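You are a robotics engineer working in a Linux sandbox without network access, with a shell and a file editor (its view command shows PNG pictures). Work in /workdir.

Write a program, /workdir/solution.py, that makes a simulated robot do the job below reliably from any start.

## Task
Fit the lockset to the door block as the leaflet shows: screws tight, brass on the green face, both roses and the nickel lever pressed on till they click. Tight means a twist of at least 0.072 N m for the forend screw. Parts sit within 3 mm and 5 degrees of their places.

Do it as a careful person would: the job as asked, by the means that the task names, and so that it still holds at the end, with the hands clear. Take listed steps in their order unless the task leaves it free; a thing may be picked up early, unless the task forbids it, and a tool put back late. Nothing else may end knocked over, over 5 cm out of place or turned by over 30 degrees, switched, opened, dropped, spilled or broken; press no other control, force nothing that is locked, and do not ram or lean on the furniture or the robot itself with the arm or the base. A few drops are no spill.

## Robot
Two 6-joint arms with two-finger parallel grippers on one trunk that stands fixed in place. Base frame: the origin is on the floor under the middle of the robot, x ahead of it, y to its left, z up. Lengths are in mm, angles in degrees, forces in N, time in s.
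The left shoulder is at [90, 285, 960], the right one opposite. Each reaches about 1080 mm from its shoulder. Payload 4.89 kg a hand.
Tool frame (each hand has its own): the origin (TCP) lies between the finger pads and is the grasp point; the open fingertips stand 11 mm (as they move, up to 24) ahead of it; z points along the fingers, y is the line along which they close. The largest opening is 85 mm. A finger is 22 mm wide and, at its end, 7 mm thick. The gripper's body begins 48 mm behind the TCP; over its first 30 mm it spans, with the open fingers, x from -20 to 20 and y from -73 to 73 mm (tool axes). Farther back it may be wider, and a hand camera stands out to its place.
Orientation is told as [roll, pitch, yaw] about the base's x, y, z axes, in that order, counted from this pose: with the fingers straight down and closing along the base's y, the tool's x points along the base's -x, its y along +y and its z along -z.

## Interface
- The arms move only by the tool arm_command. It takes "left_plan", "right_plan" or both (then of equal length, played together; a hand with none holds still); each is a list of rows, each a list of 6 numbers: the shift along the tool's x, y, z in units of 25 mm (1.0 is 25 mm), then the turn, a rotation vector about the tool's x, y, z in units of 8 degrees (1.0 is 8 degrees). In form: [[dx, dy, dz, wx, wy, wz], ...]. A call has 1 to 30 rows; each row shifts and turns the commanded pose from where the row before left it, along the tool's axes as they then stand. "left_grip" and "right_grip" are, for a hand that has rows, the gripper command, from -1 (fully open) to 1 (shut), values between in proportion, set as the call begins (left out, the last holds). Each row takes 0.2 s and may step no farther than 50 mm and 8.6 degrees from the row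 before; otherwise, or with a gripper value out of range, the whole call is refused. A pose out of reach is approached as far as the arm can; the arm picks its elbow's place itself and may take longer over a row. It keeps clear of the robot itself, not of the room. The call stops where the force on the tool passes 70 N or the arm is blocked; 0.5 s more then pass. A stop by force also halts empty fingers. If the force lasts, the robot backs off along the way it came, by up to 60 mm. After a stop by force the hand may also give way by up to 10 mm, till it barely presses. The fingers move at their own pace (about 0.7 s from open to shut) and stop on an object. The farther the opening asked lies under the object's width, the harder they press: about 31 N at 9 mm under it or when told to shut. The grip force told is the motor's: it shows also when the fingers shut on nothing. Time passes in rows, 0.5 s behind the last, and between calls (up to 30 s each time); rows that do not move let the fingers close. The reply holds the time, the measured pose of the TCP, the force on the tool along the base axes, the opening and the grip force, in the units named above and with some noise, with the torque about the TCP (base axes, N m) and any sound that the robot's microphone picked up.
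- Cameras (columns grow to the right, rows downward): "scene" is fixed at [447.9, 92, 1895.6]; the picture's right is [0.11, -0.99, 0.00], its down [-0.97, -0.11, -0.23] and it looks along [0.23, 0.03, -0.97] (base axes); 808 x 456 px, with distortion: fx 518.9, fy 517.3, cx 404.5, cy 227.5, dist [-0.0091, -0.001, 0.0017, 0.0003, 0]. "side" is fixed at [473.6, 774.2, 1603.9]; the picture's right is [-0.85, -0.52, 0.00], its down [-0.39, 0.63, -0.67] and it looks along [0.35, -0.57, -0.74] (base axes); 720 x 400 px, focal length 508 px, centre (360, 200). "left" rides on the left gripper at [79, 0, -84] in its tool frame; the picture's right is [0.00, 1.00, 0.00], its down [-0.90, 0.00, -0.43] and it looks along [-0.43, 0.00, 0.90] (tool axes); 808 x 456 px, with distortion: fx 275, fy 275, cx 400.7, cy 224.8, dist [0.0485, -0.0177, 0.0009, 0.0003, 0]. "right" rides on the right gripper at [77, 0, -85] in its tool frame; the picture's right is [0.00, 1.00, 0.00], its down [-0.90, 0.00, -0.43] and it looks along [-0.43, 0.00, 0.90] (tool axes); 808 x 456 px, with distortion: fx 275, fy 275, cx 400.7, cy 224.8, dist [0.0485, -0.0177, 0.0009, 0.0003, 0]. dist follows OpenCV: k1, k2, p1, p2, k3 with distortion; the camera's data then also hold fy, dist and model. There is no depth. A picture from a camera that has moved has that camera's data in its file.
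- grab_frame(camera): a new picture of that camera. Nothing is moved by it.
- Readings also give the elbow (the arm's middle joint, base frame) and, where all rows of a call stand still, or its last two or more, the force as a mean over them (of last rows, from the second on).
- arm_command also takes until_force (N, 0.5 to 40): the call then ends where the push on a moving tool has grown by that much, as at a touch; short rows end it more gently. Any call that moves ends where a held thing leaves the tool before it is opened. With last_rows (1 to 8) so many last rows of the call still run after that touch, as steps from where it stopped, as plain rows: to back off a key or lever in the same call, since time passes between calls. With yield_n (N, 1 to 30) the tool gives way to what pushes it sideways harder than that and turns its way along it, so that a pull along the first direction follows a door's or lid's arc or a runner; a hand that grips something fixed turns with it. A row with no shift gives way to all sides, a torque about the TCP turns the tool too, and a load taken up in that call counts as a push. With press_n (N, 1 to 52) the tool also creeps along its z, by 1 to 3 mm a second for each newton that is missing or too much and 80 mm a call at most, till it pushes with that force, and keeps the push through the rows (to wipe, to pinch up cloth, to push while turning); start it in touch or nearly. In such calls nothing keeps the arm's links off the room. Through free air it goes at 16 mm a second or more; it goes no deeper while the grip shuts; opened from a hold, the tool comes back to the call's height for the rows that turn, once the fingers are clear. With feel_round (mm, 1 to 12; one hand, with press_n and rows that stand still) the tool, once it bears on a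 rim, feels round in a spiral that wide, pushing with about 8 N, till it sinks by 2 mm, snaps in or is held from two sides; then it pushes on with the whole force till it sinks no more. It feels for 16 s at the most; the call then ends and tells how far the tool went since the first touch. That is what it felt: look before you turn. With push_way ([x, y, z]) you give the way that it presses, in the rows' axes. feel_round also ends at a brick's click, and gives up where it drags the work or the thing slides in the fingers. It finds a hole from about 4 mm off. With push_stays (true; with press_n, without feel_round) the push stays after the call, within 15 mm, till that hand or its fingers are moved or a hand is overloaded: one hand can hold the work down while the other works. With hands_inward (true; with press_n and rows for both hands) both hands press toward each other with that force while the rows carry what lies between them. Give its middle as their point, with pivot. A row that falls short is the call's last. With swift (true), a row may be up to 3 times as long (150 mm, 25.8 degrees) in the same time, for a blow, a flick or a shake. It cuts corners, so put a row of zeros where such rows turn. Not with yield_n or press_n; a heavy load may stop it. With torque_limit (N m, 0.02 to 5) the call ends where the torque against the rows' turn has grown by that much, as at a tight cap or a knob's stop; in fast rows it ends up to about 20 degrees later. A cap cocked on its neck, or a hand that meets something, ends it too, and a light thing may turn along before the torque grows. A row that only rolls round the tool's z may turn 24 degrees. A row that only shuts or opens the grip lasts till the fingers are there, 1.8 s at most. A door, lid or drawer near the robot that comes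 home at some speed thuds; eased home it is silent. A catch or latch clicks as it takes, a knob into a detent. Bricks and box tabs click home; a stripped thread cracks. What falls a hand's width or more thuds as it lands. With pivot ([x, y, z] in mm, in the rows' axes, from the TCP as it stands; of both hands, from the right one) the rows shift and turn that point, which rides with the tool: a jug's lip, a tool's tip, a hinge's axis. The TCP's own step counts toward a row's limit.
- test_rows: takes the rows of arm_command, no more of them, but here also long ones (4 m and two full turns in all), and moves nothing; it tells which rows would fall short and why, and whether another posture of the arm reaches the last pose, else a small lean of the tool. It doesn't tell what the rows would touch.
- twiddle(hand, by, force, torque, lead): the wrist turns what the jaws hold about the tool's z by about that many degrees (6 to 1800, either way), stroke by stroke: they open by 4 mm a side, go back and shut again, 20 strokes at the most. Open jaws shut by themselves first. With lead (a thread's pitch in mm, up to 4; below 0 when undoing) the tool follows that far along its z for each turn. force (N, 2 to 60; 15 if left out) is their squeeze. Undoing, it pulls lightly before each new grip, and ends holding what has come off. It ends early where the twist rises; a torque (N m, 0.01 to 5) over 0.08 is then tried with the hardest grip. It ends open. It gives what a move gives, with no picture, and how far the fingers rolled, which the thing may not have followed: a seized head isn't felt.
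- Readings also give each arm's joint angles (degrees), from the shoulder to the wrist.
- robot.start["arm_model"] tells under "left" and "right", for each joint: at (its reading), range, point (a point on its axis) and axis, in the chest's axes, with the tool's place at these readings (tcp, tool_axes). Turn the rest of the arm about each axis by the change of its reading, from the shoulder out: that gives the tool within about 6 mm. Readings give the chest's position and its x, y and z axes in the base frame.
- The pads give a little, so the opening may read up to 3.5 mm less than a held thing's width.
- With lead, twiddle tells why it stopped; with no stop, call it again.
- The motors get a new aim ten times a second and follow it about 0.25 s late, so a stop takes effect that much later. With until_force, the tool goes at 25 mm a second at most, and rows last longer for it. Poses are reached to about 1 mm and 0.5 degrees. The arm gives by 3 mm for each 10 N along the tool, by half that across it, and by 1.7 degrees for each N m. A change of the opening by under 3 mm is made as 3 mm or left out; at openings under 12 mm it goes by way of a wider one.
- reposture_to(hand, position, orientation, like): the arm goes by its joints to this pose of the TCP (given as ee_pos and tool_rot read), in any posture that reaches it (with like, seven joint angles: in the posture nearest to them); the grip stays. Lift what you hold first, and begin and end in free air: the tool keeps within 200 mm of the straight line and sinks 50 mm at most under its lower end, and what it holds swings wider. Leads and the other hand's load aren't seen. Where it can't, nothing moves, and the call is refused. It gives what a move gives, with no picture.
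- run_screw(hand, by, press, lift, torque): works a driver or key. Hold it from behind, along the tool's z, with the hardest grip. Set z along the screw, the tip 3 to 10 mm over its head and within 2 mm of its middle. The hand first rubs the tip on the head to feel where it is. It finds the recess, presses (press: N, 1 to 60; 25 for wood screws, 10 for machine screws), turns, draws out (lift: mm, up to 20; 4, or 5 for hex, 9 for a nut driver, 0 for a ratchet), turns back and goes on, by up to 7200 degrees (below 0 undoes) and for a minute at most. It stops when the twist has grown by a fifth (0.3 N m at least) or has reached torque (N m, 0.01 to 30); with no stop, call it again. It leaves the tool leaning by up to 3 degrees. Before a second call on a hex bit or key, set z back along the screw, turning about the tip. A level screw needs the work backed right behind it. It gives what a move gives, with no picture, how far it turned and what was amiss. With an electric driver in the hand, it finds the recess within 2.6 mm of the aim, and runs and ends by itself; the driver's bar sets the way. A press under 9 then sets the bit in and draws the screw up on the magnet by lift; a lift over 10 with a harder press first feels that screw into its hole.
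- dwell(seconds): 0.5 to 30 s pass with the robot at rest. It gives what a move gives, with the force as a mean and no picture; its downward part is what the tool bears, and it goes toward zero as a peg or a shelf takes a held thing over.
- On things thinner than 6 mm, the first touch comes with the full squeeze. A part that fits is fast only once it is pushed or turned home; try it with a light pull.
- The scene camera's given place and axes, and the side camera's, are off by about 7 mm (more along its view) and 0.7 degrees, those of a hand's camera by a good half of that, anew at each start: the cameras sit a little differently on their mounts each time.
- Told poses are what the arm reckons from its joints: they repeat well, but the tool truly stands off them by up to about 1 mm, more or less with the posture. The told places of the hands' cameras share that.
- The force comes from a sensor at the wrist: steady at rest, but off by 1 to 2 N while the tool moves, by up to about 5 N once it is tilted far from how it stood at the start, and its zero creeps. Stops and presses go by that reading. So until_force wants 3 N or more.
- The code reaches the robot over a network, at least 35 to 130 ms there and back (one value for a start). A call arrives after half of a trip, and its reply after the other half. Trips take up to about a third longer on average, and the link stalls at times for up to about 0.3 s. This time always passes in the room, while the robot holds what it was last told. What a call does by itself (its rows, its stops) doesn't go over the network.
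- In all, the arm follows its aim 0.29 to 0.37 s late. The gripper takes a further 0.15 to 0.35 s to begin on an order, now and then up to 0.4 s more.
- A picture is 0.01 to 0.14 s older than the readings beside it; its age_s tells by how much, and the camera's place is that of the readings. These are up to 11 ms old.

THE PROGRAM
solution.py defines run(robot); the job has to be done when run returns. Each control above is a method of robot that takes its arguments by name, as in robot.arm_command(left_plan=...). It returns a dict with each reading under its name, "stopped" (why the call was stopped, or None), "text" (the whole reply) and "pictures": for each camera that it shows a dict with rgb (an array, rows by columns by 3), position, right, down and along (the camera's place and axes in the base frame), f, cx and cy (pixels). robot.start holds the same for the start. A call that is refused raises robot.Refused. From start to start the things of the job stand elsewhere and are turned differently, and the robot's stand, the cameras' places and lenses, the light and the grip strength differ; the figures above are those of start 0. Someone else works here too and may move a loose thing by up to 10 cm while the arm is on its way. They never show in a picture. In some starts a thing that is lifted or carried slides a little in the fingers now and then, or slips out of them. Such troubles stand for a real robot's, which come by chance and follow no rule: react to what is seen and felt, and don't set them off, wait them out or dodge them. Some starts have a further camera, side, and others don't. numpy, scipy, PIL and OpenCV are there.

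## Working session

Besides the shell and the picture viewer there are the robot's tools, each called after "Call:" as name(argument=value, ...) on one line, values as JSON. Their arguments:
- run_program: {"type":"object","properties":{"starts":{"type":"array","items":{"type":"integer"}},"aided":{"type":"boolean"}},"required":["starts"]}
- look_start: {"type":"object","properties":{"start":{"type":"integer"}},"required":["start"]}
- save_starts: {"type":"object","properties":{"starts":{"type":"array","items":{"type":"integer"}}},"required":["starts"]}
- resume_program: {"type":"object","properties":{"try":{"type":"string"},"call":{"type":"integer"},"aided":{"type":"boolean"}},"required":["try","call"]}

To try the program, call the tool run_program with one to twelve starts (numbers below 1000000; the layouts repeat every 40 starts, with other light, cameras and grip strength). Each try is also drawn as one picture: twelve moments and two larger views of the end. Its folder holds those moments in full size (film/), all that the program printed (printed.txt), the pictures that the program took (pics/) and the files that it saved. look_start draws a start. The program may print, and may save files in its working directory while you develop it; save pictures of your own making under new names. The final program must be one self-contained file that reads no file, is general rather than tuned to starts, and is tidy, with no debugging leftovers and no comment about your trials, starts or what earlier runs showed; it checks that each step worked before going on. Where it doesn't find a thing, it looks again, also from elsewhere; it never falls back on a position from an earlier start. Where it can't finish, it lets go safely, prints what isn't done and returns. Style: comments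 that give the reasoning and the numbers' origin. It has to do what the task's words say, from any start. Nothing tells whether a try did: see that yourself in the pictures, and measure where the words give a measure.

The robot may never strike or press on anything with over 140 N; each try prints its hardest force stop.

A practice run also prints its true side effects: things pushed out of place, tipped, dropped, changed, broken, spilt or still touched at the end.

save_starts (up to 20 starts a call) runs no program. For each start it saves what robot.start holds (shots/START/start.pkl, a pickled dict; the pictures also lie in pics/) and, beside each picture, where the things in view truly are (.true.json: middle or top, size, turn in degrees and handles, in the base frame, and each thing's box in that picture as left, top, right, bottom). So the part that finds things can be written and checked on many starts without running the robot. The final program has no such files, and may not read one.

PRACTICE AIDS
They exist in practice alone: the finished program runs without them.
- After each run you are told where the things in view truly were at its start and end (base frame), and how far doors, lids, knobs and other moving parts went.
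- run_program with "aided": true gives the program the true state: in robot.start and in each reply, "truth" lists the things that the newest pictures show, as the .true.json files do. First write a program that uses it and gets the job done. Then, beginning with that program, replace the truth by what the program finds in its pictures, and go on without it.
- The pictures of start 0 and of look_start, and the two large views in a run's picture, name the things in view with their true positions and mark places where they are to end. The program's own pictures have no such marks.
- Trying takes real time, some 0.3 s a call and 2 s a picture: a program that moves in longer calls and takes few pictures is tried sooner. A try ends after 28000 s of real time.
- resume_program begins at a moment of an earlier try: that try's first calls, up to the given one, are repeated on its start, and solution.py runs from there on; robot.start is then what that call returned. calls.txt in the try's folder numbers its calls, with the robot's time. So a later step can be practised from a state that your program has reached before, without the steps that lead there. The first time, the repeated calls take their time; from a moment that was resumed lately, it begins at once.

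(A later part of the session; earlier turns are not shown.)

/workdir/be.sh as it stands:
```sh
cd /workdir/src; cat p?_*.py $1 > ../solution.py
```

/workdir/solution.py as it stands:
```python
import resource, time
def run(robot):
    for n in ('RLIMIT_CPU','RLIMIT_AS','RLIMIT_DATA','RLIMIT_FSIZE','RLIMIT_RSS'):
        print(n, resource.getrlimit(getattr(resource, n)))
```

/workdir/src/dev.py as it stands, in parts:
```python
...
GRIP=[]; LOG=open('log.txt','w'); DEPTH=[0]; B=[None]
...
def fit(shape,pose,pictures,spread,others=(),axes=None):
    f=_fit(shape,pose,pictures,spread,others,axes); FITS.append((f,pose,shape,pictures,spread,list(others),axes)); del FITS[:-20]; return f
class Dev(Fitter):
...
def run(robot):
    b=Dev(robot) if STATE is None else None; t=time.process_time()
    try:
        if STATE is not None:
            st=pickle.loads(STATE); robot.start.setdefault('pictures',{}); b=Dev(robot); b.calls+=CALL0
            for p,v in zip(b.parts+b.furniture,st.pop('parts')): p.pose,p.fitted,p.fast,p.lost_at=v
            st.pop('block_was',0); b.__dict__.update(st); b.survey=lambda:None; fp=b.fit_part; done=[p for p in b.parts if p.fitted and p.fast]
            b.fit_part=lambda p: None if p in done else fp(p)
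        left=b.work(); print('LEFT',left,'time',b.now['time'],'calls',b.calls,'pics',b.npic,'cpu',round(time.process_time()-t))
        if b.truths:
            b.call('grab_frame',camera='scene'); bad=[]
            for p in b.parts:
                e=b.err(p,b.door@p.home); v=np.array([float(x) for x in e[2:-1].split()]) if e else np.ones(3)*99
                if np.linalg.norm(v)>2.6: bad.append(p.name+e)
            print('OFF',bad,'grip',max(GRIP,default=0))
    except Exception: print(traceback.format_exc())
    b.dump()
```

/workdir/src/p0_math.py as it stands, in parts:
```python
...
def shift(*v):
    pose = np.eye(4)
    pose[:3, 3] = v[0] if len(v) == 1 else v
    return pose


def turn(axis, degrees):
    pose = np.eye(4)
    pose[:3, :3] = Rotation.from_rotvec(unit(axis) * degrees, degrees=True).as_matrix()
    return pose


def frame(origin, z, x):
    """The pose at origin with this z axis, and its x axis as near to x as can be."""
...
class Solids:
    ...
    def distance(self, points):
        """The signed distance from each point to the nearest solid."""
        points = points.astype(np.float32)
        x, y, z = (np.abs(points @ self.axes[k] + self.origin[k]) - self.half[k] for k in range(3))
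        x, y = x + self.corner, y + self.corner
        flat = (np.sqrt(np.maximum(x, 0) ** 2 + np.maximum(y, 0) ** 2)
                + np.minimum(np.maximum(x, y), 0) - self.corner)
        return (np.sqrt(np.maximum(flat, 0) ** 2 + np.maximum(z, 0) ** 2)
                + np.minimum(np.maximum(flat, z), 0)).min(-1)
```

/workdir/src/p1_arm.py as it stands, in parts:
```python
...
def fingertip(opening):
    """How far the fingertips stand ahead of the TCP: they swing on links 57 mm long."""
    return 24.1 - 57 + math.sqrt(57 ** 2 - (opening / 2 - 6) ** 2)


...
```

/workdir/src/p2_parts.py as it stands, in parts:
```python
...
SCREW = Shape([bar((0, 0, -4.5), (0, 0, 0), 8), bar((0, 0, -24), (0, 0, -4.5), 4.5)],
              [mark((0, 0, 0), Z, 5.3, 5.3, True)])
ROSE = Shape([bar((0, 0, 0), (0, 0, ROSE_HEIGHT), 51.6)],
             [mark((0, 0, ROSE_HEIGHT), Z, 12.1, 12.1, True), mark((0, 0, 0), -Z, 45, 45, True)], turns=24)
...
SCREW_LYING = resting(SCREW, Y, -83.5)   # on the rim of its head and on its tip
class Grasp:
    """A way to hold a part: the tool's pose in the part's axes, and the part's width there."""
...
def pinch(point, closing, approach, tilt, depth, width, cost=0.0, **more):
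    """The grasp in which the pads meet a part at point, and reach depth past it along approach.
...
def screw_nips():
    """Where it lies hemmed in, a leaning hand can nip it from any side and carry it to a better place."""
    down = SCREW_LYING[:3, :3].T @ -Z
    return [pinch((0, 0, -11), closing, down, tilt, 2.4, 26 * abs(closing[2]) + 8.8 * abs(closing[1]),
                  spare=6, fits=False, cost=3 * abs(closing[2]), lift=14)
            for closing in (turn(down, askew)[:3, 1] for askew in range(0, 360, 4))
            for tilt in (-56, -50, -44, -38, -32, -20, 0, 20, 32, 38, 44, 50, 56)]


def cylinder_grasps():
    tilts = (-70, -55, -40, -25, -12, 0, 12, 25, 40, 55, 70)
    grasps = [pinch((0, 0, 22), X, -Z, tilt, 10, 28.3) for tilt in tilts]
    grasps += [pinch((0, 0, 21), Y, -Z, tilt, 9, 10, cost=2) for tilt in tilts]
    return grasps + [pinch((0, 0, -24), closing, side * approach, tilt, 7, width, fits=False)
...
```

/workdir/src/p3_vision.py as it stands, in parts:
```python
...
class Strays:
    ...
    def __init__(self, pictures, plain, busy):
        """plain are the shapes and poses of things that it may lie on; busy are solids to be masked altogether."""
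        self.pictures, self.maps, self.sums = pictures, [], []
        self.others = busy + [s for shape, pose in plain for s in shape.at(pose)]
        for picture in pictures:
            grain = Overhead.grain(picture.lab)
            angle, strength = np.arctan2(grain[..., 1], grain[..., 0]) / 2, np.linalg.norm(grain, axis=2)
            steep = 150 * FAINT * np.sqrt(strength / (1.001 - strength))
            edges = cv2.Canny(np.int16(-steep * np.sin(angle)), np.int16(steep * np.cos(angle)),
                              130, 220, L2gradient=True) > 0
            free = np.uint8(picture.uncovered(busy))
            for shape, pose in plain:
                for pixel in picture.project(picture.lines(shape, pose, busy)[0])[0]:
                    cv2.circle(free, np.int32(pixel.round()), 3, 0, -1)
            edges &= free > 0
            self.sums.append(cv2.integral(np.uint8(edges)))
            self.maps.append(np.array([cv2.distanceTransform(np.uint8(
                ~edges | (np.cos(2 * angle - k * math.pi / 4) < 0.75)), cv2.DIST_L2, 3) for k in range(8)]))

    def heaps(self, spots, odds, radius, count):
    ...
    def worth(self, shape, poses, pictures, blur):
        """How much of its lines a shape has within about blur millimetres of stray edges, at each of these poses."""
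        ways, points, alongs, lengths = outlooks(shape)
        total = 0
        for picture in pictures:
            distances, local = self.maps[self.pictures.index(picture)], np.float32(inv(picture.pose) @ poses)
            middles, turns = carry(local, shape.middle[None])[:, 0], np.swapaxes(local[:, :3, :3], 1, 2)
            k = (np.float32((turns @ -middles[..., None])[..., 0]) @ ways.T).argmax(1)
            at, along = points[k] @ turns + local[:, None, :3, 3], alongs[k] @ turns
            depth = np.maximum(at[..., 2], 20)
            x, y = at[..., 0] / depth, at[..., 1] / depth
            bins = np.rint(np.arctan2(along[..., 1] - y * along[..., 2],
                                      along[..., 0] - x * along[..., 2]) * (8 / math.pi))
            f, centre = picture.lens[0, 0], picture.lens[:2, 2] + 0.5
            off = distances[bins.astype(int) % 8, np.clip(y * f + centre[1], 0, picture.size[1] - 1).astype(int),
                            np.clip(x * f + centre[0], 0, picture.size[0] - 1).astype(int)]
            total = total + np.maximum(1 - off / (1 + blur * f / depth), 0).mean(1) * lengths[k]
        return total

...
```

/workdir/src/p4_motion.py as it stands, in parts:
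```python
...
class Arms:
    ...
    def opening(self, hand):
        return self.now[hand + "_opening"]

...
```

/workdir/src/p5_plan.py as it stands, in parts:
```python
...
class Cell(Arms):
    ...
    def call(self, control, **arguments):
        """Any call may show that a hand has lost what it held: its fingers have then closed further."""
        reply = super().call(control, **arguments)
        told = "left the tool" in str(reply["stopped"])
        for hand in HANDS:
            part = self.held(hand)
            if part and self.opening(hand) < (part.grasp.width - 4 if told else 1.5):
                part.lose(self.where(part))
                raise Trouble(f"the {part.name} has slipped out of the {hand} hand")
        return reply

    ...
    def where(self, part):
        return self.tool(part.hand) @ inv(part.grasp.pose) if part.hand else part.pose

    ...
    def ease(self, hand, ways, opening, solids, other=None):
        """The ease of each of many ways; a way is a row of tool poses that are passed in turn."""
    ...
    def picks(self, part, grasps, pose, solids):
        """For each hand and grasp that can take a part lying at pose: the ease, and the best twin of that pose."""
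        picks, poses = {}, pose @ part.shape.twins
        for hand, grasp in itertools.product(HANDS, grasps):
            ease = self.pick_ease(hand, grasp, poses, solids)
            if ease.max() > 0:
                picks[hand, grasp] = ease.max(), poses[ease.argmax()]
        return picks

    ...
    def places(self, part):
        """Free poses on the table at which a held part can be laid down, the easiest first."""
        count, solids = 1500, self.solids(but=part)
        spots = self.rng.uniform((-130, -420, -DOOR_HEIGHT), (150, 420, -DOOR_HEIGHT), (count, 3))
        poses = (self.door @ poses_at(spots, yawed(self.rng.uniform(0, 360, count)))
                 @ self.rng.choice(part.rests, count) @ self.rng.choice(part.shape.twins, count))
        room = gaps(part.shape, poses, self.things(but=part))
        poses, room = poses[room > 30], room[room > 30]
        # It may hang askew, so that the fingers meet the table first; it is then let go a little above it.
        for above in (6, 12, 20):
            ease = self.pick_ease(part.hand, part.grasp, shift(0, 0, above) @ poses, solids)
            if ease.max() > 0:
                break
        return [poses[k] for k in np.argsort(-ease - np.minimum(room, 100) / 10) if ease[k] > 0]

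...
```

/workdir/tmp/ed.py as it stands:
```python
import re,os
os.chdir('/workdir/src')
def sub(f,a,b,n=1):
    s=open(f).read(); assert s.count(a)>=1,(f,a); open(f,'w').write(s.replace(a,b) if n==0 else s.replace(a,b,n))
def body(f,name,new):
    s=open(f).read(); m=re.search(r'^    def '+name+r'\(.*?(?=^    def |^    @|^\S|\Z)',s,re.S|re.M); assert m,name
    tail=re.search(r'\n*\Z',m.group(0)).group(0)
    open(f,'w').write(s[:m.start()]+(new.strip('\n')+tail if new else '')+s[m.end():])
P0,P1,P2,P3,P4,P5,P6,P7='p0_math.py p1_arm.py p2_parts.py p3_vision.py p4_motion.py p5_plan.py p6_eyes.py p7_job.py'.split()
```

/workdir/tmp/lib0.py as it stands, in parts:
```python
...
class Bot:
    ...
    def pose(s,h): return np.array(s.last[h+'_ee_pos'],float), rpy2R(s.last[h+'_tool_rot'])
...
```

```bash
cd /workdir; for d in src_bak4 src_bak5 src_bak6 src_bak7 src_bak9; do echo $d; grep -n "excess = \|def follow\|self.follow" $d/p*.py; done; grep -h "SLIP?" runs/0[67]*/log.txt | sed -E 's/ +/ /g; s/the held thing left the tool; the commanded pose is now the measured one/LEFT/; s/\(left hand\): the held|\(right hand\): the held//' | cut -c1-150
```

```text
src_bak4
src_bak4/p4_motion.py:159:    def follow(self, hand, path, opening=None):
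src_bak4/p4_motion.py:168:                excess = (steps / [45, 8]).max()
src_bak4/p5_plan.py:116:        stopped = self.follow(hand, path, opening)
src_bak5
src_bak5/p4_motion.py:172:    def follow(self, hand, path, opening=None):
src_bak5/p4_motion.py:181:                excess = (steps / [45, 8]).max()
src_bak5/p5_plan.py:116:        stopped = self.follow(hand, path, opening)
src_bak6
src_bak6/p4_motion.py:172:    def follow(self, hand, path, opening=None):
src_bak6/p4_motion.py:181:                excess = (steps / [45, 8]).max()
src_bak6/p5_plan.py:116:        stopped = self.follow(hand, path, opening)
src_bak7
src_bak7/p4_motion.py:172:    def follow(self, hand, path, opening=None):
src_bak7/p4_motion.py:181:                excess = (steps / [45, 8]).max()
src_bak7/p5_plan.py:110:        stopped = self.follow(hand, path, opening)
src_bak9
src_bak9/p4_motion.py:176:    def follow(self, hand, path, opening=None):
src_bak9/p4_motion.py:188:                excess = (steps / [45, 8]).max()
src_bak9/p5_plan.py:112:        stopped = self.follow(hand, path, opening)
 709 1492 !! SLIP? left [493.4 40.6 791.6] door [ -98.6 -352.9 -109.1] stopped in row 5 (left hand): LEFT snap ['stopped in row 5  t'] 5
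 753 1612 !! SLIP? left [725.2 72.8 884.1] door [ 42.6 -166.2 -16.6] stopped in row 22 (left hand): LEFT thud ['stopped in row 22  '] 22
 588 1249 !! SLIP? right [803.6 7.2 857.4] door [ 33.3 -73. -42.7] stopped in row 30 (right hand): LEFT None ['stopped in row 30 '] 30
 610 1308 !! SLIP? right [922.1 27.1 973.7] door [151.8 -52.7 73.6] stopped in row 23 (right hand): LEFT thud ['stopped in row 23 '] 30
 636 1362 !! SLIP? right [784.1 -42.4 845.4] door [ 14.1 -72.9 -55. ] stopped in row 14 (right hand): LEFT None ['stopped in row 14 '] 18
 708 1540 !! SLIP? left [668.3 423.2 792.1] door [-101.8 392.6 -108.3] stopped in row 5 (left hand): LEFT snap ['stopped in row 5  t'] 5
 55 143 !! SLIP? left [734.1 137.2 967.9] door [ 14.3 106.7 66.7] stopped in row 4 (left hand): LEFT None ['stopped in row 4  t'] 12
 876 1783 !! SLIP? right [ 873.1 -142.2 971.8] door [ 153.2 -172.7 70.6] stopped in row 27 (right hand): LEFT thud, thud ['stopped in row 27 '] 30
 710 1493 !! SLIP? left [825.3 443.5 815.1] door [ 55.4 313. -84.8] stopped in row 4 (left hand): LEFT snap ['stopped in row 4  t'] 20
 729 1563 !! SLIP? right [625.1 31.3 847.7] door [-145.7 -48.2 -51.6] stopped in row 5 (right hand): LEFT snap ['stopped in row 5  '] 5
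 812 1768 !! SLIP? left [ 719.3 -226.4 882.1] door [ -51.5 -305.9 -17.2] stopped in row 24 (left hand): LEFT snap ['stopped in row 24  '] 30
 81 226 !! SLIP? right [ 811.8 -147.1 900.1] door [ 40.9 -125.8 -0.2] stopped in row 5 (right hand): LEFT None ['stopped in row 5  '] 30
 768 1658 !! SLIP? right [ 744.6 -178.6 884.7] door [ -26.2 -157.5 -15.6] stopped in row 30 (right hand): LEFT thud ['stopped in row 30 '] 30
1073 2537 !! SLIP? right [670. 167.6 909.7] door [-101.5 188.6 9.4] stopped in row 25 (right hand): LEFT thud ['stopped in row 25 '] 29
 785 1674 !! SLIP? right [702.8 139.6 900.6] door [ -20.4 -134.8 -0.3] stopped in row 16 (right hand): LEFT snap ['stopped in row 16 '] 21
 81 224 !! SLIP? right [ 981. -211.6 975.5] door [ 210.5 -290.9 76.4] stopped in row 19 (right hand): LEFT thud ['stopped in row 19 '] 30
 100 274 !! SLIP? right [ 916. 3.4 1008.5] door [145.3 -75.9 109.4] stopped in row 24 (right hand): LEFT thud ['stopped in row 24 '] 30
 998 2087 !! SLIP? left [834.2 168.7 997.5] door [63.4 89.3 98.4] stopped in row 16 (left hand): LEFT thud ['stopped in row 16  '] 30
 718 1468 !! SLIP? left [745.6 -37.1 851.3] door [ 24.9 -67.6 -48.9] stopped in row 28 (left hand): LEFT None ['stopped in row 28  '] 29
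 776 1611 !! SLIP? right [ 761. -256.6 849.5] door [ 39.9 -287.1 -50.7] stopped in row 5 (right hand): LEFT snap ['stopped in row 5  '] 5
 688 1394 !! SLIP? right [691.3 -91. 821.7] door [ -78.6 -171.6 -79. ] stopped in row 6 (right hand): LEFT None ['stopped in row 6  '] 21
 754 1548 !! SLIP? left [885.8 353.7 792.4] door [ 115.7 273.2 -108.3] stopped in row 5 (left hand): LEFT snap ['stopped in row 5  t'] 5
 784 1637 !! SLIP? right [ 877.9 -120. 917.5] door [ 57.5 -150.2 17.4] stopped in row 10 (right hand): LEFT thud ['stopped in row 10 '] 21
 854 1814 !! SLIP? left [848. 363.5 817. ] door [ 27.7 333.3 -83.1] stopped in row 4 (left hand): LEFT thud ['stopped in row 4  t'] 18
 792 1707 !! SLIP? left [ 719.2 -159.5 842.5] door [ -51.5 -239.3 -58. ] stopped in row 8 (left hand): LEFT snap ['stopped in row 8  t'] 12
 721 1516 !! SLIP? right [742.1 -91.1 847.5] door [ -27.7 -120.4 -53.8] stopped in row 28 (right hand): LEFT thud ['stopped in row 28 '] 28
 378 807 !! SLIP? right [846.2 -2.7 845.4] door [ 76.9 -82.4 -55.1] stopped in row 10 (right hand): LEFT None ['stopped in row 10 '] 30
 736 1537 !! SLIP? right [627.1 28.9 846.1] door [-142.2 -51.1 -54.4] stopped in row 5 (right hand): LEFT snap ['stopped in row 5  '] 5
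 774 1637 !! SLIP? left [823.2 315. 812.3] door [ 53.6 235.3 -88.2] stopped in row 8 (left hand): LEFT snap ['stopped in row 8  t'] 19
 716 1545 !! SLIP? left [668.7 421.4 792.9] door [-102.6 391.8 -108.7] stopped in row 5 (left hand): LEFT snap ['stopped in row 5  t'] 5
 601 1276 !! SLIP? left [735.9 9.8 791.4] door [ 16.8 -119.5 -109.3] stopped in row 5 (left hand): LEFT None ['stopped in row 5  t'] 5
 754 1638 !! SLIP? right [749.3 19.9 854.4] door [ 30.2 -109.4 -46.3] stopped in row 23 (right hand): LEFT snap ['stopped in row 23 '] 23
 811 1801 !! SLIP? right [759.4 -62.5 818.7] door [ 40.3 -191.8 -82. ] stopped in row 8 (right hand): LEFT thud ['stopped in row 8  '] 27
 874 1966 !! SLIP? right [ 771.9 -111.5 874.7] door [ 52.8 -240.8 -26. ] stopped in row 16 (right hand): LEFT thud ['stopped in row 16 '] 22
 94 261 !! SLIP? left [902.4 212.1 836.1] door [132.5 281. -63.9] stopped in row 26 (left hand): LEFT thud ['stopped in row 26  '] 30
 731 1587 !! SLIP? left [828. 673.8 792.2] door [ 108. 343.1 -109.1] stopped in row 5 (left hand): LEFT snap ['stopped in row 5  t'] 5
 716 1518 !! SLIP? left [708.4 83.8 850. ] door [ -27.6 -119. -50.6] stopped in row 23 (left hand): LEFT thud ['stopped in row 23  '] 23
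 706 1522 !! SLIP? left [789. 229. 851.7] door [ 68.6 249.8 -49.1] stopped in row 4 (left hand): LEFT snap ['stopped in row 4  t'] 20
```

```bash
cd /workdir; W=200 ./lg 079_start104 730 999 | grep -v -E "refit|chain" | head -120
```

```text
 730 1586 * l [750.4 202.3 854.5] F [0.6, 1.3, -1.8] T -0.01 op 18.7 TOUCH
 730 1586 push brass lever [749.2 161.4 843.7] 14 = 0.8
 736 1597 inspect c74 1.0 0.75 n203 E[-0.8 0.9 1.2] [[750.0, 146.0, 797.0]]
 736 1597 > fit_part nickel lever
 736 1597 > take nickel lever left G(w19 z[0.0, -1.0, 0.0] f0) [641.2 -160.7 729.9]
 742 1608 > hand_over nickel lever right G(w19 z[1.0, 0.0, 0.0] f1) [707.3 -44.9 852.6]
 744 1613 gauge c76 [pic71l] 0.70 n175 step [-1.7 -1.6 1. -0.6 0.2 2.9] rel [-8.5 -42.8 145.1 -66.5 -8.9 80. ] E[0. 0.7 1.7]
 747 1619 gauge c77 [pic72l pic73r] 0.65 n280 step [-0.1 -0.1 -0.2 -2.2 -0.1 -1.3] rel [-8.4 -42.9 145. -67.9 -11.2 79. ] E[-0.1 0.7 1.7]
 752 1627 > insert nickel lever
 754 1638 !! SLIP? right [749.3 19.9 854.4] door [30.2 -109.4 -46.3] the held thing left the tool; the commanded pose is now the measured one snap ['stopped in row 23 (right hand): the held'] 23
 754 1638 ! aim the nickel lever has slipped out of the right hand
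 754 1638 ! insert the nickel lever has slipped out of the right hand
 754 1638 ! fit_part the nickel lever has slipped out of the right hand
 754 1638 > fit_part nickel lever
 758 1647 inspect c80 None 0.27 n284 [[756.0, 3.0, 729.0]]
 758 1647 stayed nickel lever = False
 758 1647 > find nickel lever
 768 1674 remeasure [884.1 80.1 927.9] [pic79r pic80r] Fit([839.1 68.4 729. ] 0.34 n139) tilt 90.0 E[134. 81.2 -0.1]
 773 1687 remeasure [716. 38.5 730.3] [pic81r pic82r] Fit([719.4 38.5 729.4] 0.60 n229) tilt 90.0 E[2.5 -0.7 0.3]
 778 1703 remeasure [767.9 5.6 731.4] [pic83r pic84r] Fit([716. 38.4 731. ] 0.62 n281) tilt 90.1 E[-1. -1. 1.7]
 778 1703 seek nickel lever 9 None 
 786 1731 remeasure [773.2 7.8 730.6] [pic87r pic88r] Fit([715.9 38.4 731. ] 0.63 n280) tilt 90.1 E[-1.1 -1. 1.7]
 792 1749 remeasure [733.8 32. 794.1] [pic89r pic90r] Fit([719.4 39.1 729.4] 0.59 n204) tilt 90.0 E[2.3 -0.3 0.3]
 792 1749 seek nickel lever 15 None 
 803 1782 remeasure [743.8 -49.3 732.5] [pic94r pic95r] Fit([716.1 38.5 731.2] 0.65 n239) tilt 90.0 E[-1.1 -1. 1.9]
 803 1782 seek nickel lever 20 None 
 803 1782 > take nickel lever right G(w19 z[-0.42, 0.91, 0.0] f0) [716.1 38.5 731.2]
 810 1798 > hand_over nickel lever left G(w19 z[0.0, -1.0, 0.0] f0) [679.2 -274.1 840.7]
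 811 1801 !! SLIP? right [759.4 -62.5 818.7] door [40.3 -191.8 -82. ] the held thing left the tool; the commanded pose is now the measured one thud ['stopped in row 8 (right hand): the held '] 27
 811 1801 ! hand_over the nickel lever has slipped out of the right hand
 811 1801 ! fit_part the nickel lever has slipped out of the right hand
 811 1801 > fit_part nickel lever
 815 1810 inspect c87 None 0.20 n284 [[720.0, -54.0, 729.0]]
 815 1810 stayed nickel lever = False
 815 1810 > find nickel lever
 825 1841 remeasure [577.2 -456.6 802.8] [pic102r pic103r] Fit([643.2 -543.4 772.9] 0.46 n242) tilt 153.1 E[-24.1 -487.6 36.2]
 829 1852 remeasure [672.3 -28.8 730.8] [pic104r pic105r] Fit([672.1 -28.9 731.3] 0.68 n261) tilt 90.0 E[-1.4 -0.9 2.4]
 833 1863 remeasure [716.3 -120.8 729.9] [pic106r pic107r] Fit([672.3 -28.3 729.7] 0.72 n243) tilt 89.8 E[-1.1 -0.3 1. ]
 833 1863 seek nickel lever 9 None 
 841 1890 remeasure [719.2 -112.4 731.2] [pic110r pic111r] Fit([671.9 -28.6 729.1] 0.57 n198) tilt 89.9 E[-1.6 -0.6 0.3]
 845 1904 remeasure [797.3 59.9 762.1] [pic112r pic113r] Fit([725.8 14.5 730.7] 0.39 n198) tilt 90.0 E[51.3 96.2 1.7]
 845 1904 seek nickel lever 15 None 
 845 1904 > take nickel lever right G(w18 z[0.0, 1.0, 0.0] f0) [672.3 -28.3 729.7]
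 851 1916 > hand_over nickel lever left G(w19 z[0.0, 0.0, -1.0] f0) [638.1 -122. 819.9]
 853 1920 gauge c92 [pic115r] 0.76 n194 step [0.7 -1. 0.1 -0.4 -0.8 0.6] rel [22.8 -112.6 220.1 -48.2 -129.7 -7. ] E[-1.4 -0.7 0.7]
 856 1925 gauge c93 [pic116r pic117l] 0.74 n295 step [0.1 0.4 0.3 -1.7 0.1 -1.3] rel [23.2 -112. 219.6 -47.6 -130.3 -9.6] E[-1. -0.4 1.4]
 861 1933 > hand_over nickel lever right G(w19 z[1.0, 0.0, 0.0] f1) [687.1 -299.5 815.1]
 864 1944 gauge c94 [pic118l] 0.75 n96 step [0.3 0.4 -0.2 -0. -1.4 0. ] rel [28.5 -62.5 397.4 110.6 -16.3 -72. ] E[-0.2 0.5 1.8]
 867 1947 gauge c95 [pic119l pic120r] 0.67 n236 step [-1.1 4.1 -0. 5. 0.9 -0.1] rel [28.7 -64.6 401.1 115.3 -18.8 -71.2] E[-0.5 -1.4 0.9]
 872 1955 > insert nickel lever
 874 1966 !! SLIP? right [771.9 -111.5 874.7] door [52.8 -240.8 -26. ] the held thing left the tool; the commanded pose is now the measured one thud ['stopped in row 16 (right hand): the held'] 22
 874 1966 ! aim the nickel lever has slipped out of the right hand
 874 1966 ! insert the nickel lever has slipped out of the right hand
 874 1966 ! fit_part the nickel lever has slipped out of the right hand
 874 1966 > fit_part nickel lever
 874 1966 stayed nickel lever = False
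 874 1966 > find nickel lever
 884 1996 remeasure [837. -69.4 731.1] [pic124r pic125r] Fit([837.1 -69.4 731.6] 0.67 n242) tilt 90.0 E[-1.9 -0.2 2.7]
 889 2011 remeasure [755.7 -108.8 730.9] [pic126r pic127r] Fit([837. -68.9 730.7] 0.57 n235) tilt 90.1 E[-1.7 0.2 1.2]
 889 2011 seek nickel lever 7 None 
 899 2047 remeasure [894.1 -465. 776.2] [pic130r pic131r] Fit([819.4 -573.9 726.7] 0.48 n192) tilt 90.2 E[54.9 -432.2 -2.6]
 903 2058 remeasure [755.8 -108.3 731. ] [pic132r pic133r] Fit([837.1 -69.3 730.9] 0.70 n225) tilt 90.1 E[-1.9 -0.1 2.2]
 903 2058 seek nickel lever 13 None 
 903 2058 > take nickel lever left G(w19 z[-0.42, 0.91, 0.0] f0) [837.1 -69.3 730.9]
 911 2079 > hand_over nickel lever right G(w19 z[0.94, 0.0, -0.34] f1) [659.8 294. 854.2]
 914 2093 gauge c100 [pic135l] 0.84 n92 step [-0.2 1.3 0.2 -0.1 -0.1 -3.2] rel [-8.9 -90. -195.9 115.3 47.9 -75.9] E[0.8 -0. 1.3]
 918 2101 gauge c101 [pic136l pic137r] 0.58 n206 step [-3.2 1.9 1. -0.6 0.5 -0.4] rel [-9. -92.5 -193. 115.2 48.8 -75.2] E[-1.3 -2.8 1.1]
 923 2110 > insert nickel lever
 929 2136 gauge c104 [pic138l pic139r] 0.78 n320 step [1.7 0.2 -1.8 0.3 -1. 0.4] rel [2.6 -0.1 36.2 0.2 -0.8 0.4] E[-0.7 -1.3 -0. ]
 931 2144 > press_on brass lever left 40.0
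 933 2152 * l [750.2 243.9 846.6] F [0.9, 1.8, -0.9] T -0.04 op 0.0 TOUCH
 934 2154 * l [750.9 243.3 848.2] F [-2.3, 39.7, -0.5] T -0.15 op 0.0 
 935 2154 twist 0.7 0.63 n145 [[750.0, 146.0, 797.0]]
 937 2158 * r [749.9 50.1 853.7] F [1.4, -1.0, -0.6] T -0.02 op 18.7 TOUCH
 937 2158 push nickel lever [749.7 98.6 843.9] 8 = 3.1
 938 2160 * r [750.6 51.6 853.7] F [-1.0, -0.8, -0.5] T 0.01 op 18.7 heard: snap | TOUCH
 938 2160 push nickel lever [749.7 98.6 843.9] 24.0 = 1.8
 947 2179 inspect c108 1.9 0.65 n288 E[-1.8 -1.4 1.2] [[751.0, 69.0, 797.0]]
 950 2190 > slide slotted block arr arr
 950 2190 > take slotted block left G(w60 z[0.0, 0.0, -1.0] f1) [839.2 304.6 720.4]
 957 2209 > put slotted block [761.5 265.9 719.6]
 958 2210 * l [816.3 259.8 760.7] F [0.8, 0.5, 1.1] T 0.0 op 60.0 TOUCH
 964 2217 > fit_part thumbturn cylinder
 968 2226 inspect c115 0.8 0.62 n257 E[-0.8 -1.5 1.7] [[693.0, 117.0, 842.0]]
```

```bash
cd /workdir/tmp; cat > e13b.py <<'E'
from ed import *
sub(P2,'''    """Where it lies hemmed in, a leaning hand can nip it from any side and carry it to a better place."""
    down = SCREW_LYING[:3, :3].T @ -Z
    return [pinch((0, 0, -11), closing, down, tilt, 2.4, 26 * abs(closing[2]) + 8.8 * abs(closing[1]),
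                  spare=6, fits=False, cost=3 * abs(closing[2]), lift=14)
            for closing in (turn(down, askew)[:3, 1] for askew in range(0, 360, 4))
            for tilt in (-56, -50, -44, -38, -32, -20, 0, 20, 32, 38, 44, 50, 56)]
''','''    """Where it lies hemmed in, a leaning hand can nip it from any side and carry it to a better place.

    One that has fallen on its head and stands there is best taken by its shank.
    """
    down = SCREW_LYING[:3, :3].T @ -Z
    nips = [pinch((0, 0, -11), closing, down, tilt, 2.4, 26 * abs(closing[2]) + 8.8 * abs(closing[1]),
                  spare=6, fits=False, cost=3 * abs(closing[2]), lift=14)
            for closing in (turn(down, askew)[:3, 1] for askew in range(0, 360, 4))
            for tilt in (-56, -50, -44, -38, -32, -20, 0, 20, 32, 38, 44, 50, 56)]
    return nips + [Grasp(frame((0, 0, -12), -X, side * Z) @ turn(Y, side * 45) @ shift(side * 4.5, 0, -fingertip(4)),
                         4, fits=False, spare=14, cost=-5, lift=20) for side in (1, -1)]
''')
sub(P5,'''        picks, poses = {}, pose @ part.shape.twins
''','''        on_its_head = part.shape is SCREW and pose[2, 2] < -0.9   # it is then alike from all round, as a rose is
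        picks, poses = {}, pose @ (ROSE if on_its_head else part.shape).twins
''')
sub(P5,'''self.opening(hand) < (part.grasp.width - 4 if told else 1.5):''','''self.opening(hand) < max(told * (part.grasp.width - 4), 1.5):''')
sub(P5,'''        """Free poses on the table at which a held part can be laid down, the easiest first."""''','''        """Free poses on the table at which a held part can be laid down, the easiest and nearest first."""''')
sub(P5,'''        return [poses[k] for k in np.argsort(-ease - np.minimum(room, 100) / 10) if ease[k] > 0]''',
'''        far = np.linalg.norm((poses - self.where(part))[:, :2, 3], axis=1)
        return [poses[k] for k in np.argsort(far / 40 - ease - np.minimum(room, 100) / 10) if ease[k] > 0]''')
sub(P0,'''        """The signed distance from each point to the nearest solid."""
        points = points.astype(np.float32)
''','''        """The signed distance from each point to the nearest solid."""
        if points.size > 30000 and len(points) > 1:   # in portions, to spare memory
            return np.concatenate([self.distance(half) for half in np.array_split(points, 2)])
        points = points.astype(np.float32)
''')
sub(P3,'''            self.maps.append(np.array([cv2.distanceTransform(np.uint8(
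                ~edges | (np.cos(2 * angle - k * math.pi / 4) < 0.75)), cv2.DIST_L2, 3) for k in range(8)]))
''','''            # For eight directions of a line: how far off the nearest such edge is, in quarters of a pixel.
            self.maps.append(np.array([cv2.convertScaleAbs(cv2.distanceTransform(np.uint8(
                ~edges | (np.cos(2 * angle - k * math.pi / 4) < 0.75)), cv2.DIST_L2, 3), alpha=4) for k in range(8)]))
''')
sub(P3,'''np.maximum(1 - off / (1 + blur * f / depth), 0)''','''np.maximum(1 - off / (4 + 4 * blur * f / depth), 0)''')
E
python e13b.py; cd ..; grep -n "self.pictures" src/p6_eyes.py src/p7_job.py; cat res.sh
```

```text
src/p6_eyes.py:48:        self.pictures = []
src/p6_eyes.py:64:        self.pictures = self.pictures[-29:] + [picture]
src/p6_eyes.py:134:                overhead = Overhead(self.pictures, shift(420, -600, TABLE), (800, 1400), [])
src/p6_eyes.py:137:                        for picture in best_views(DOOR, pose, self.pictures, [], 2)]
src/p6_eyes.py:152:            self.door, self.mounts = calibrate(self.pictures, self.door)
src/p6_eyes.py:153:        pictures, tried = list(self.pictures), []
#!/bin/sh
# res.sh RUN CALL : build solution.py that resumes at that state
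cd /workdir; sh be.sh dev.py
python - "$1" "$2" <<'P'
import sys,glob
b=open(glob.glob(f'/workdir/runs/{sys.argv[1]}*/state{sys.argv[2]}.pkl')[0],'rb').read()
s=open('/workdir/solution.py').read().replace('STATE=None; CALL0=0',f'STATE={b!r}; CALL0={sys.argv[2]}')
open('/workdir/solution.py','w').write(s)
P
```

```bash
cd /workdir/tmp; cat > e13c.py <<'E'
from ed import *
sub(P6,'''        self.pictures = []
''','''        self.pictures = []                                   # those of the first survey, while it lasts
''')
sub(P6,'''        self.pictures = self.pictures[-29:] + [picture]
''','''        self.pictures = self.pictures[-29:] + [picture] if self.unknown else []
''')
sub('dev.py',"print('OFF',bad,'grip',max(GRIP,default=0))","import resource; print('OFF',bad,'grip',max(GRIP,default=0),'MB',resource.getrusage(0).ru_maxrss//1024)")
sub('dev.py',"del FITS[:-20]","del FITS[:-2]")
E
python e13c.py; cd ..; sh be.sh e_0.py; python tmp/lint.py; sh res.sh 079_start106 94
```

```text
unused top run
unused local clearance {'fingers'}
0 2507 ', ".join(left) + "." if left else "The lockset is fitted.")\n'
```

Call:
resume_program(try="079_start106", call=94, aided=true)

```text
start 106: the program ran to its end; ended at 2128 s after 894 calls; force stops 0; side effects: none; picture: runs/081_start106/film.png
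truly, at the start (base frame, mm): mortise lock middle [857.0, 69.0, 780.0], turned -85.0 degrees; brass lever middle [746.0, 247.0, 729.0], turned 7.0 degrees; thumbturn cylinder middle [608.0, 81.0, 757.0], turned 86.0 degrees; forend screw middle [601.0, -267.0, 723.0], turned -132.0 degrees; forend screw middle [597.0, -86.0, 723.0], turned -173.0 degrees; brass rose middle [885.0, 184.0, 725.0], turned -170.0 degrees; nickel rose middle [766.0, -223.0, 725.0], turned -128.0 degrees; nickel lever middle [716.0, -411.0, 729.0], turned -103.0 degrees
truly, at the end (base frame, mm): mortise lock middle [770.0, -70.0, 869.0], turned -90.0 degrees; brass lever middle [800.0, -53.0, 797.0], turned -98.0 degrees; thumbturn cylinder middle [744.0, -83.0, 842.0], turned 90.0 degrees; forend screw middle [702.0, -70.0, 892.0], turned 156.0 degrees; forend screw middle [838.0, -70.0, 892.0], turned -7.0 degrees; brass rose middle [800.0, -43.0, 843.0], turned 180.0 degrees; nickel rose middle [800.0, -97.0, 843.0], turned -180.0 degrees; nickel lever middle [800.0, -131.0, 797.0], turned -3.0 degrees
truly, parts that move: way bar (green end pushed in: it drives in; red: o slides from -5 (shut) to 5 (open) mm: 5 at the start, 5 to 5 on the way, 5 at the end; electric cross screwdriver shaft turns from 0 (shut) to 360 (open) degrees: -0 at the start, -0 to -0 on the way, -0 at the end
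Trouble: the nickel lever has slipped out of the right hand.
LEFT [] time 2127.4 calls 987 pics 86 cpu 77
OFF [] grip 28.5 MB 383
```

```bash
cd /workdir; W=170 ./lg 081_start106 180 250 | grep -v -E "chain" | head -50; grep " grip left 0" runs/081_start106/log.txt | head -3; ./sc 081_start106 079_start116 079_start119 | cut -c1-150
```

```text
 134    357   grip left 0 = 4.1
 146    382   grip left 0 = 8.8
 798   1667   grip left 0 = 51.9
== 081_start106
159 > tighten far screw
166 feel_head 5.22 top 908.72
323 ratchet 0.5 37 0.09 = True n 34 hops 13 lean 0.0 door 900.39 low 0.15..0.55 fxy 1.3 g 28.0 [2.0]
327 feel_head -0.08 top 904.12
432 ratchet 0.5 16 0.18 = False n 16 hops 33 lean 0.0 door 900.20 low -0.01..0.54 fxy 4.4 g 28.2 [-7.0]
450 ratchet 0.5 3 0.09 = True n 1 hops 6 lean 0.0 door 900.38 low 0.26..0.26 fxy 0.9 g 28.4 [-7.0]
455 feel_head -0.08 top 904.12
475 > tighten near screw
482 feel_head 5.42 top 908.92
645 ratchet 0.5 39 0.09 = True n 35 hops 15 lean 0.0 door 900.39 low 0.13..0.73 fxy 1.6 g 28.0 [166.0]
649 feel_head -0.18 top 904.02
726 ratchet 0.5 16 0.18 = False n 16 hops 5 lean 0.0 door 900.19 low 0.45..0.55 fxy 1.9 g 27.7 [156.0]
742 ratchet 0.5 3 0.09 = True n 1 hops 4 lean 0.0 door 900.32 low 0.70..0.70 fxy 1.9 g 27.6 [156.0]
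746 feel_head 0.09 top 904.22
== 079_start116
86 > tighten far screw
92 feel_head 5.02 top 908.52
269 ratchet 0.5 36 0.09 = True n 35 hops 29 lean 0.0 door 899.88 low 0.22..0.40 fxy 3.2 g 29.3 [-164.0]
273 feel_head 0.12 top 903.82
372 ratchet 0.5 16 0.18 = False n 16 hops 27 lean 0.0 door 899.77 low 0.15..0.47 fxy 2.7 g 28.7 [-179.0]
390 ratchet 0.5 3 0.09 = True n 1 hops 5 lean 0.0 door 899.69 low 0.37..0.37 fxy 0.5 g 29.0 [-179.0]
394 feel_head 0.12 top 903.62
414 > tighten near screw
421 feel_head 5.02 top 908.52
592 ratchet 0.5 36 0.09 = True n 35 hops 22 lean 0.0 door 899.83 low 0.14..0.54 fxy 3.6 g 28.8 [168.0]
598 feel_head 0.18 top 903.82
680 ratchet 0.5 16 0.18 = False n 16 hops 9 lean 0.0 door 899.77 low 0.15..0.49 fxy 1.6 g 28.7 [159.0]
699 ratchet 0.5 3 0.09 = True n 1 hops 7 lean 0.0 door 899.66 low 0.57..0.57 fxy 1.6 g 29.4 [159.0]
704 feel_head 0.25 top 903.72
== 079_start119
113 > tighten far screw
119 feel_head 5.72 top 909.22
276 ratchet 0.5 41 0.09 = True n 35 hops 9 lean 0.0 door 900.66 low 0.32..1.05 fxy 1.3 g 29.2 [-60.0]
281 feel_head -0.25 top 904.22
368 ratchet 0.5 16 0.18 = False n 16 hops 14 lean 0.0 door 900.71 low 0.17..0.38 fxy 0.9 g 29.1 [-73.0]
383 ratchet 0.5 3 0.09 = True n 1 hops 3 lean 0.0 door 900.61 low 0.64..0.64 fxy 0.8 g 28.9 [-73.0]
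388 feel_head -0.10 top 904.32
407 > tighten near screw
413 feel_head 5.52 top 909.02
568 ratchet 0.5 39 0.09 = True n 35 hops 7 lean 0.0 door 900.21 low 0.11..0.70 fxy 0.8 g 29.7 [144.0]
572 feel_head 0.30 top 904.32
633 ratchet 0.5 16 0.18 = False n 10 hops 13 lean 0.0 door 900.81 low 0.14..3.05 fxy 1.2 g 29.3 [137.0]
650 ratchet 0.5 3 0.09 = True n 1 hops 5 lean 0.0 door 900.44 low 0.10..0.10 fxy 0.9 g 28.9 [137.0]
654 feel_head 0.17 top 904.42
```

```bash
cd /workdir; for f in runs/079*/log.txt runs/081*/log.txt; do awk -v f=$(basename $(dirname $f)) '/> insert/{if(s)print f,s; s=$5" "$6":"} / push /{s=s" "$(NF-2)"N>"$NF} /went since/{s=s" FEEL"} /heard: pop/{s=s" POP"} END{print f,s}' $f; done | grep -E "FEEL|10N|POP" | cut -c1-160; grep -c "passed its limit" runs/079*/log.txt | tr '\n' ' '
```

```text
079_start102 mortise lock: 8N>3.6 10N>1.7 14N>-0.1
079_start104 mortise lock: 8N>2.6 10N>0.3 14N>0.4
079_start112 brass lever: 8N>87.5 10N>87.5 FEEL 8N>85.1 10N>-0.9 14N>-1.0
079_start113 nickel lever: 8N>18.1 10N>4.2 24.0N>0.8
079_start118 nickel lever: 8N>18.7 10N>2.6 24.0N>2.4
079_start119 nickel lever: 8N>21.1 10N>17.9 10N>2.9 24.0N>1.2
runs/079_start102/log.txt:0 runs/079_start104/log.txt:0 runs/079_start106/log.txt:0 runs/079_start110/log.txt:0 runs/079_start112/log.txt:0 runs/079_start113/log.txt:0 runs/079_start114/log.txt:0 runs/079_start115/log.txt:0 runs/079_start116/log.txt:0 runs/079_start117/log.txt:0 runs/079_start118/log.txt:0 runs/079_start119/log.txt:0 
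```

```bash
cd /workdir; cp -r src src_bak13; sh be.sh e_0.py; cp solution.py clean_v2.py; sh be.sh dev.py
```

```text
(no output)
```

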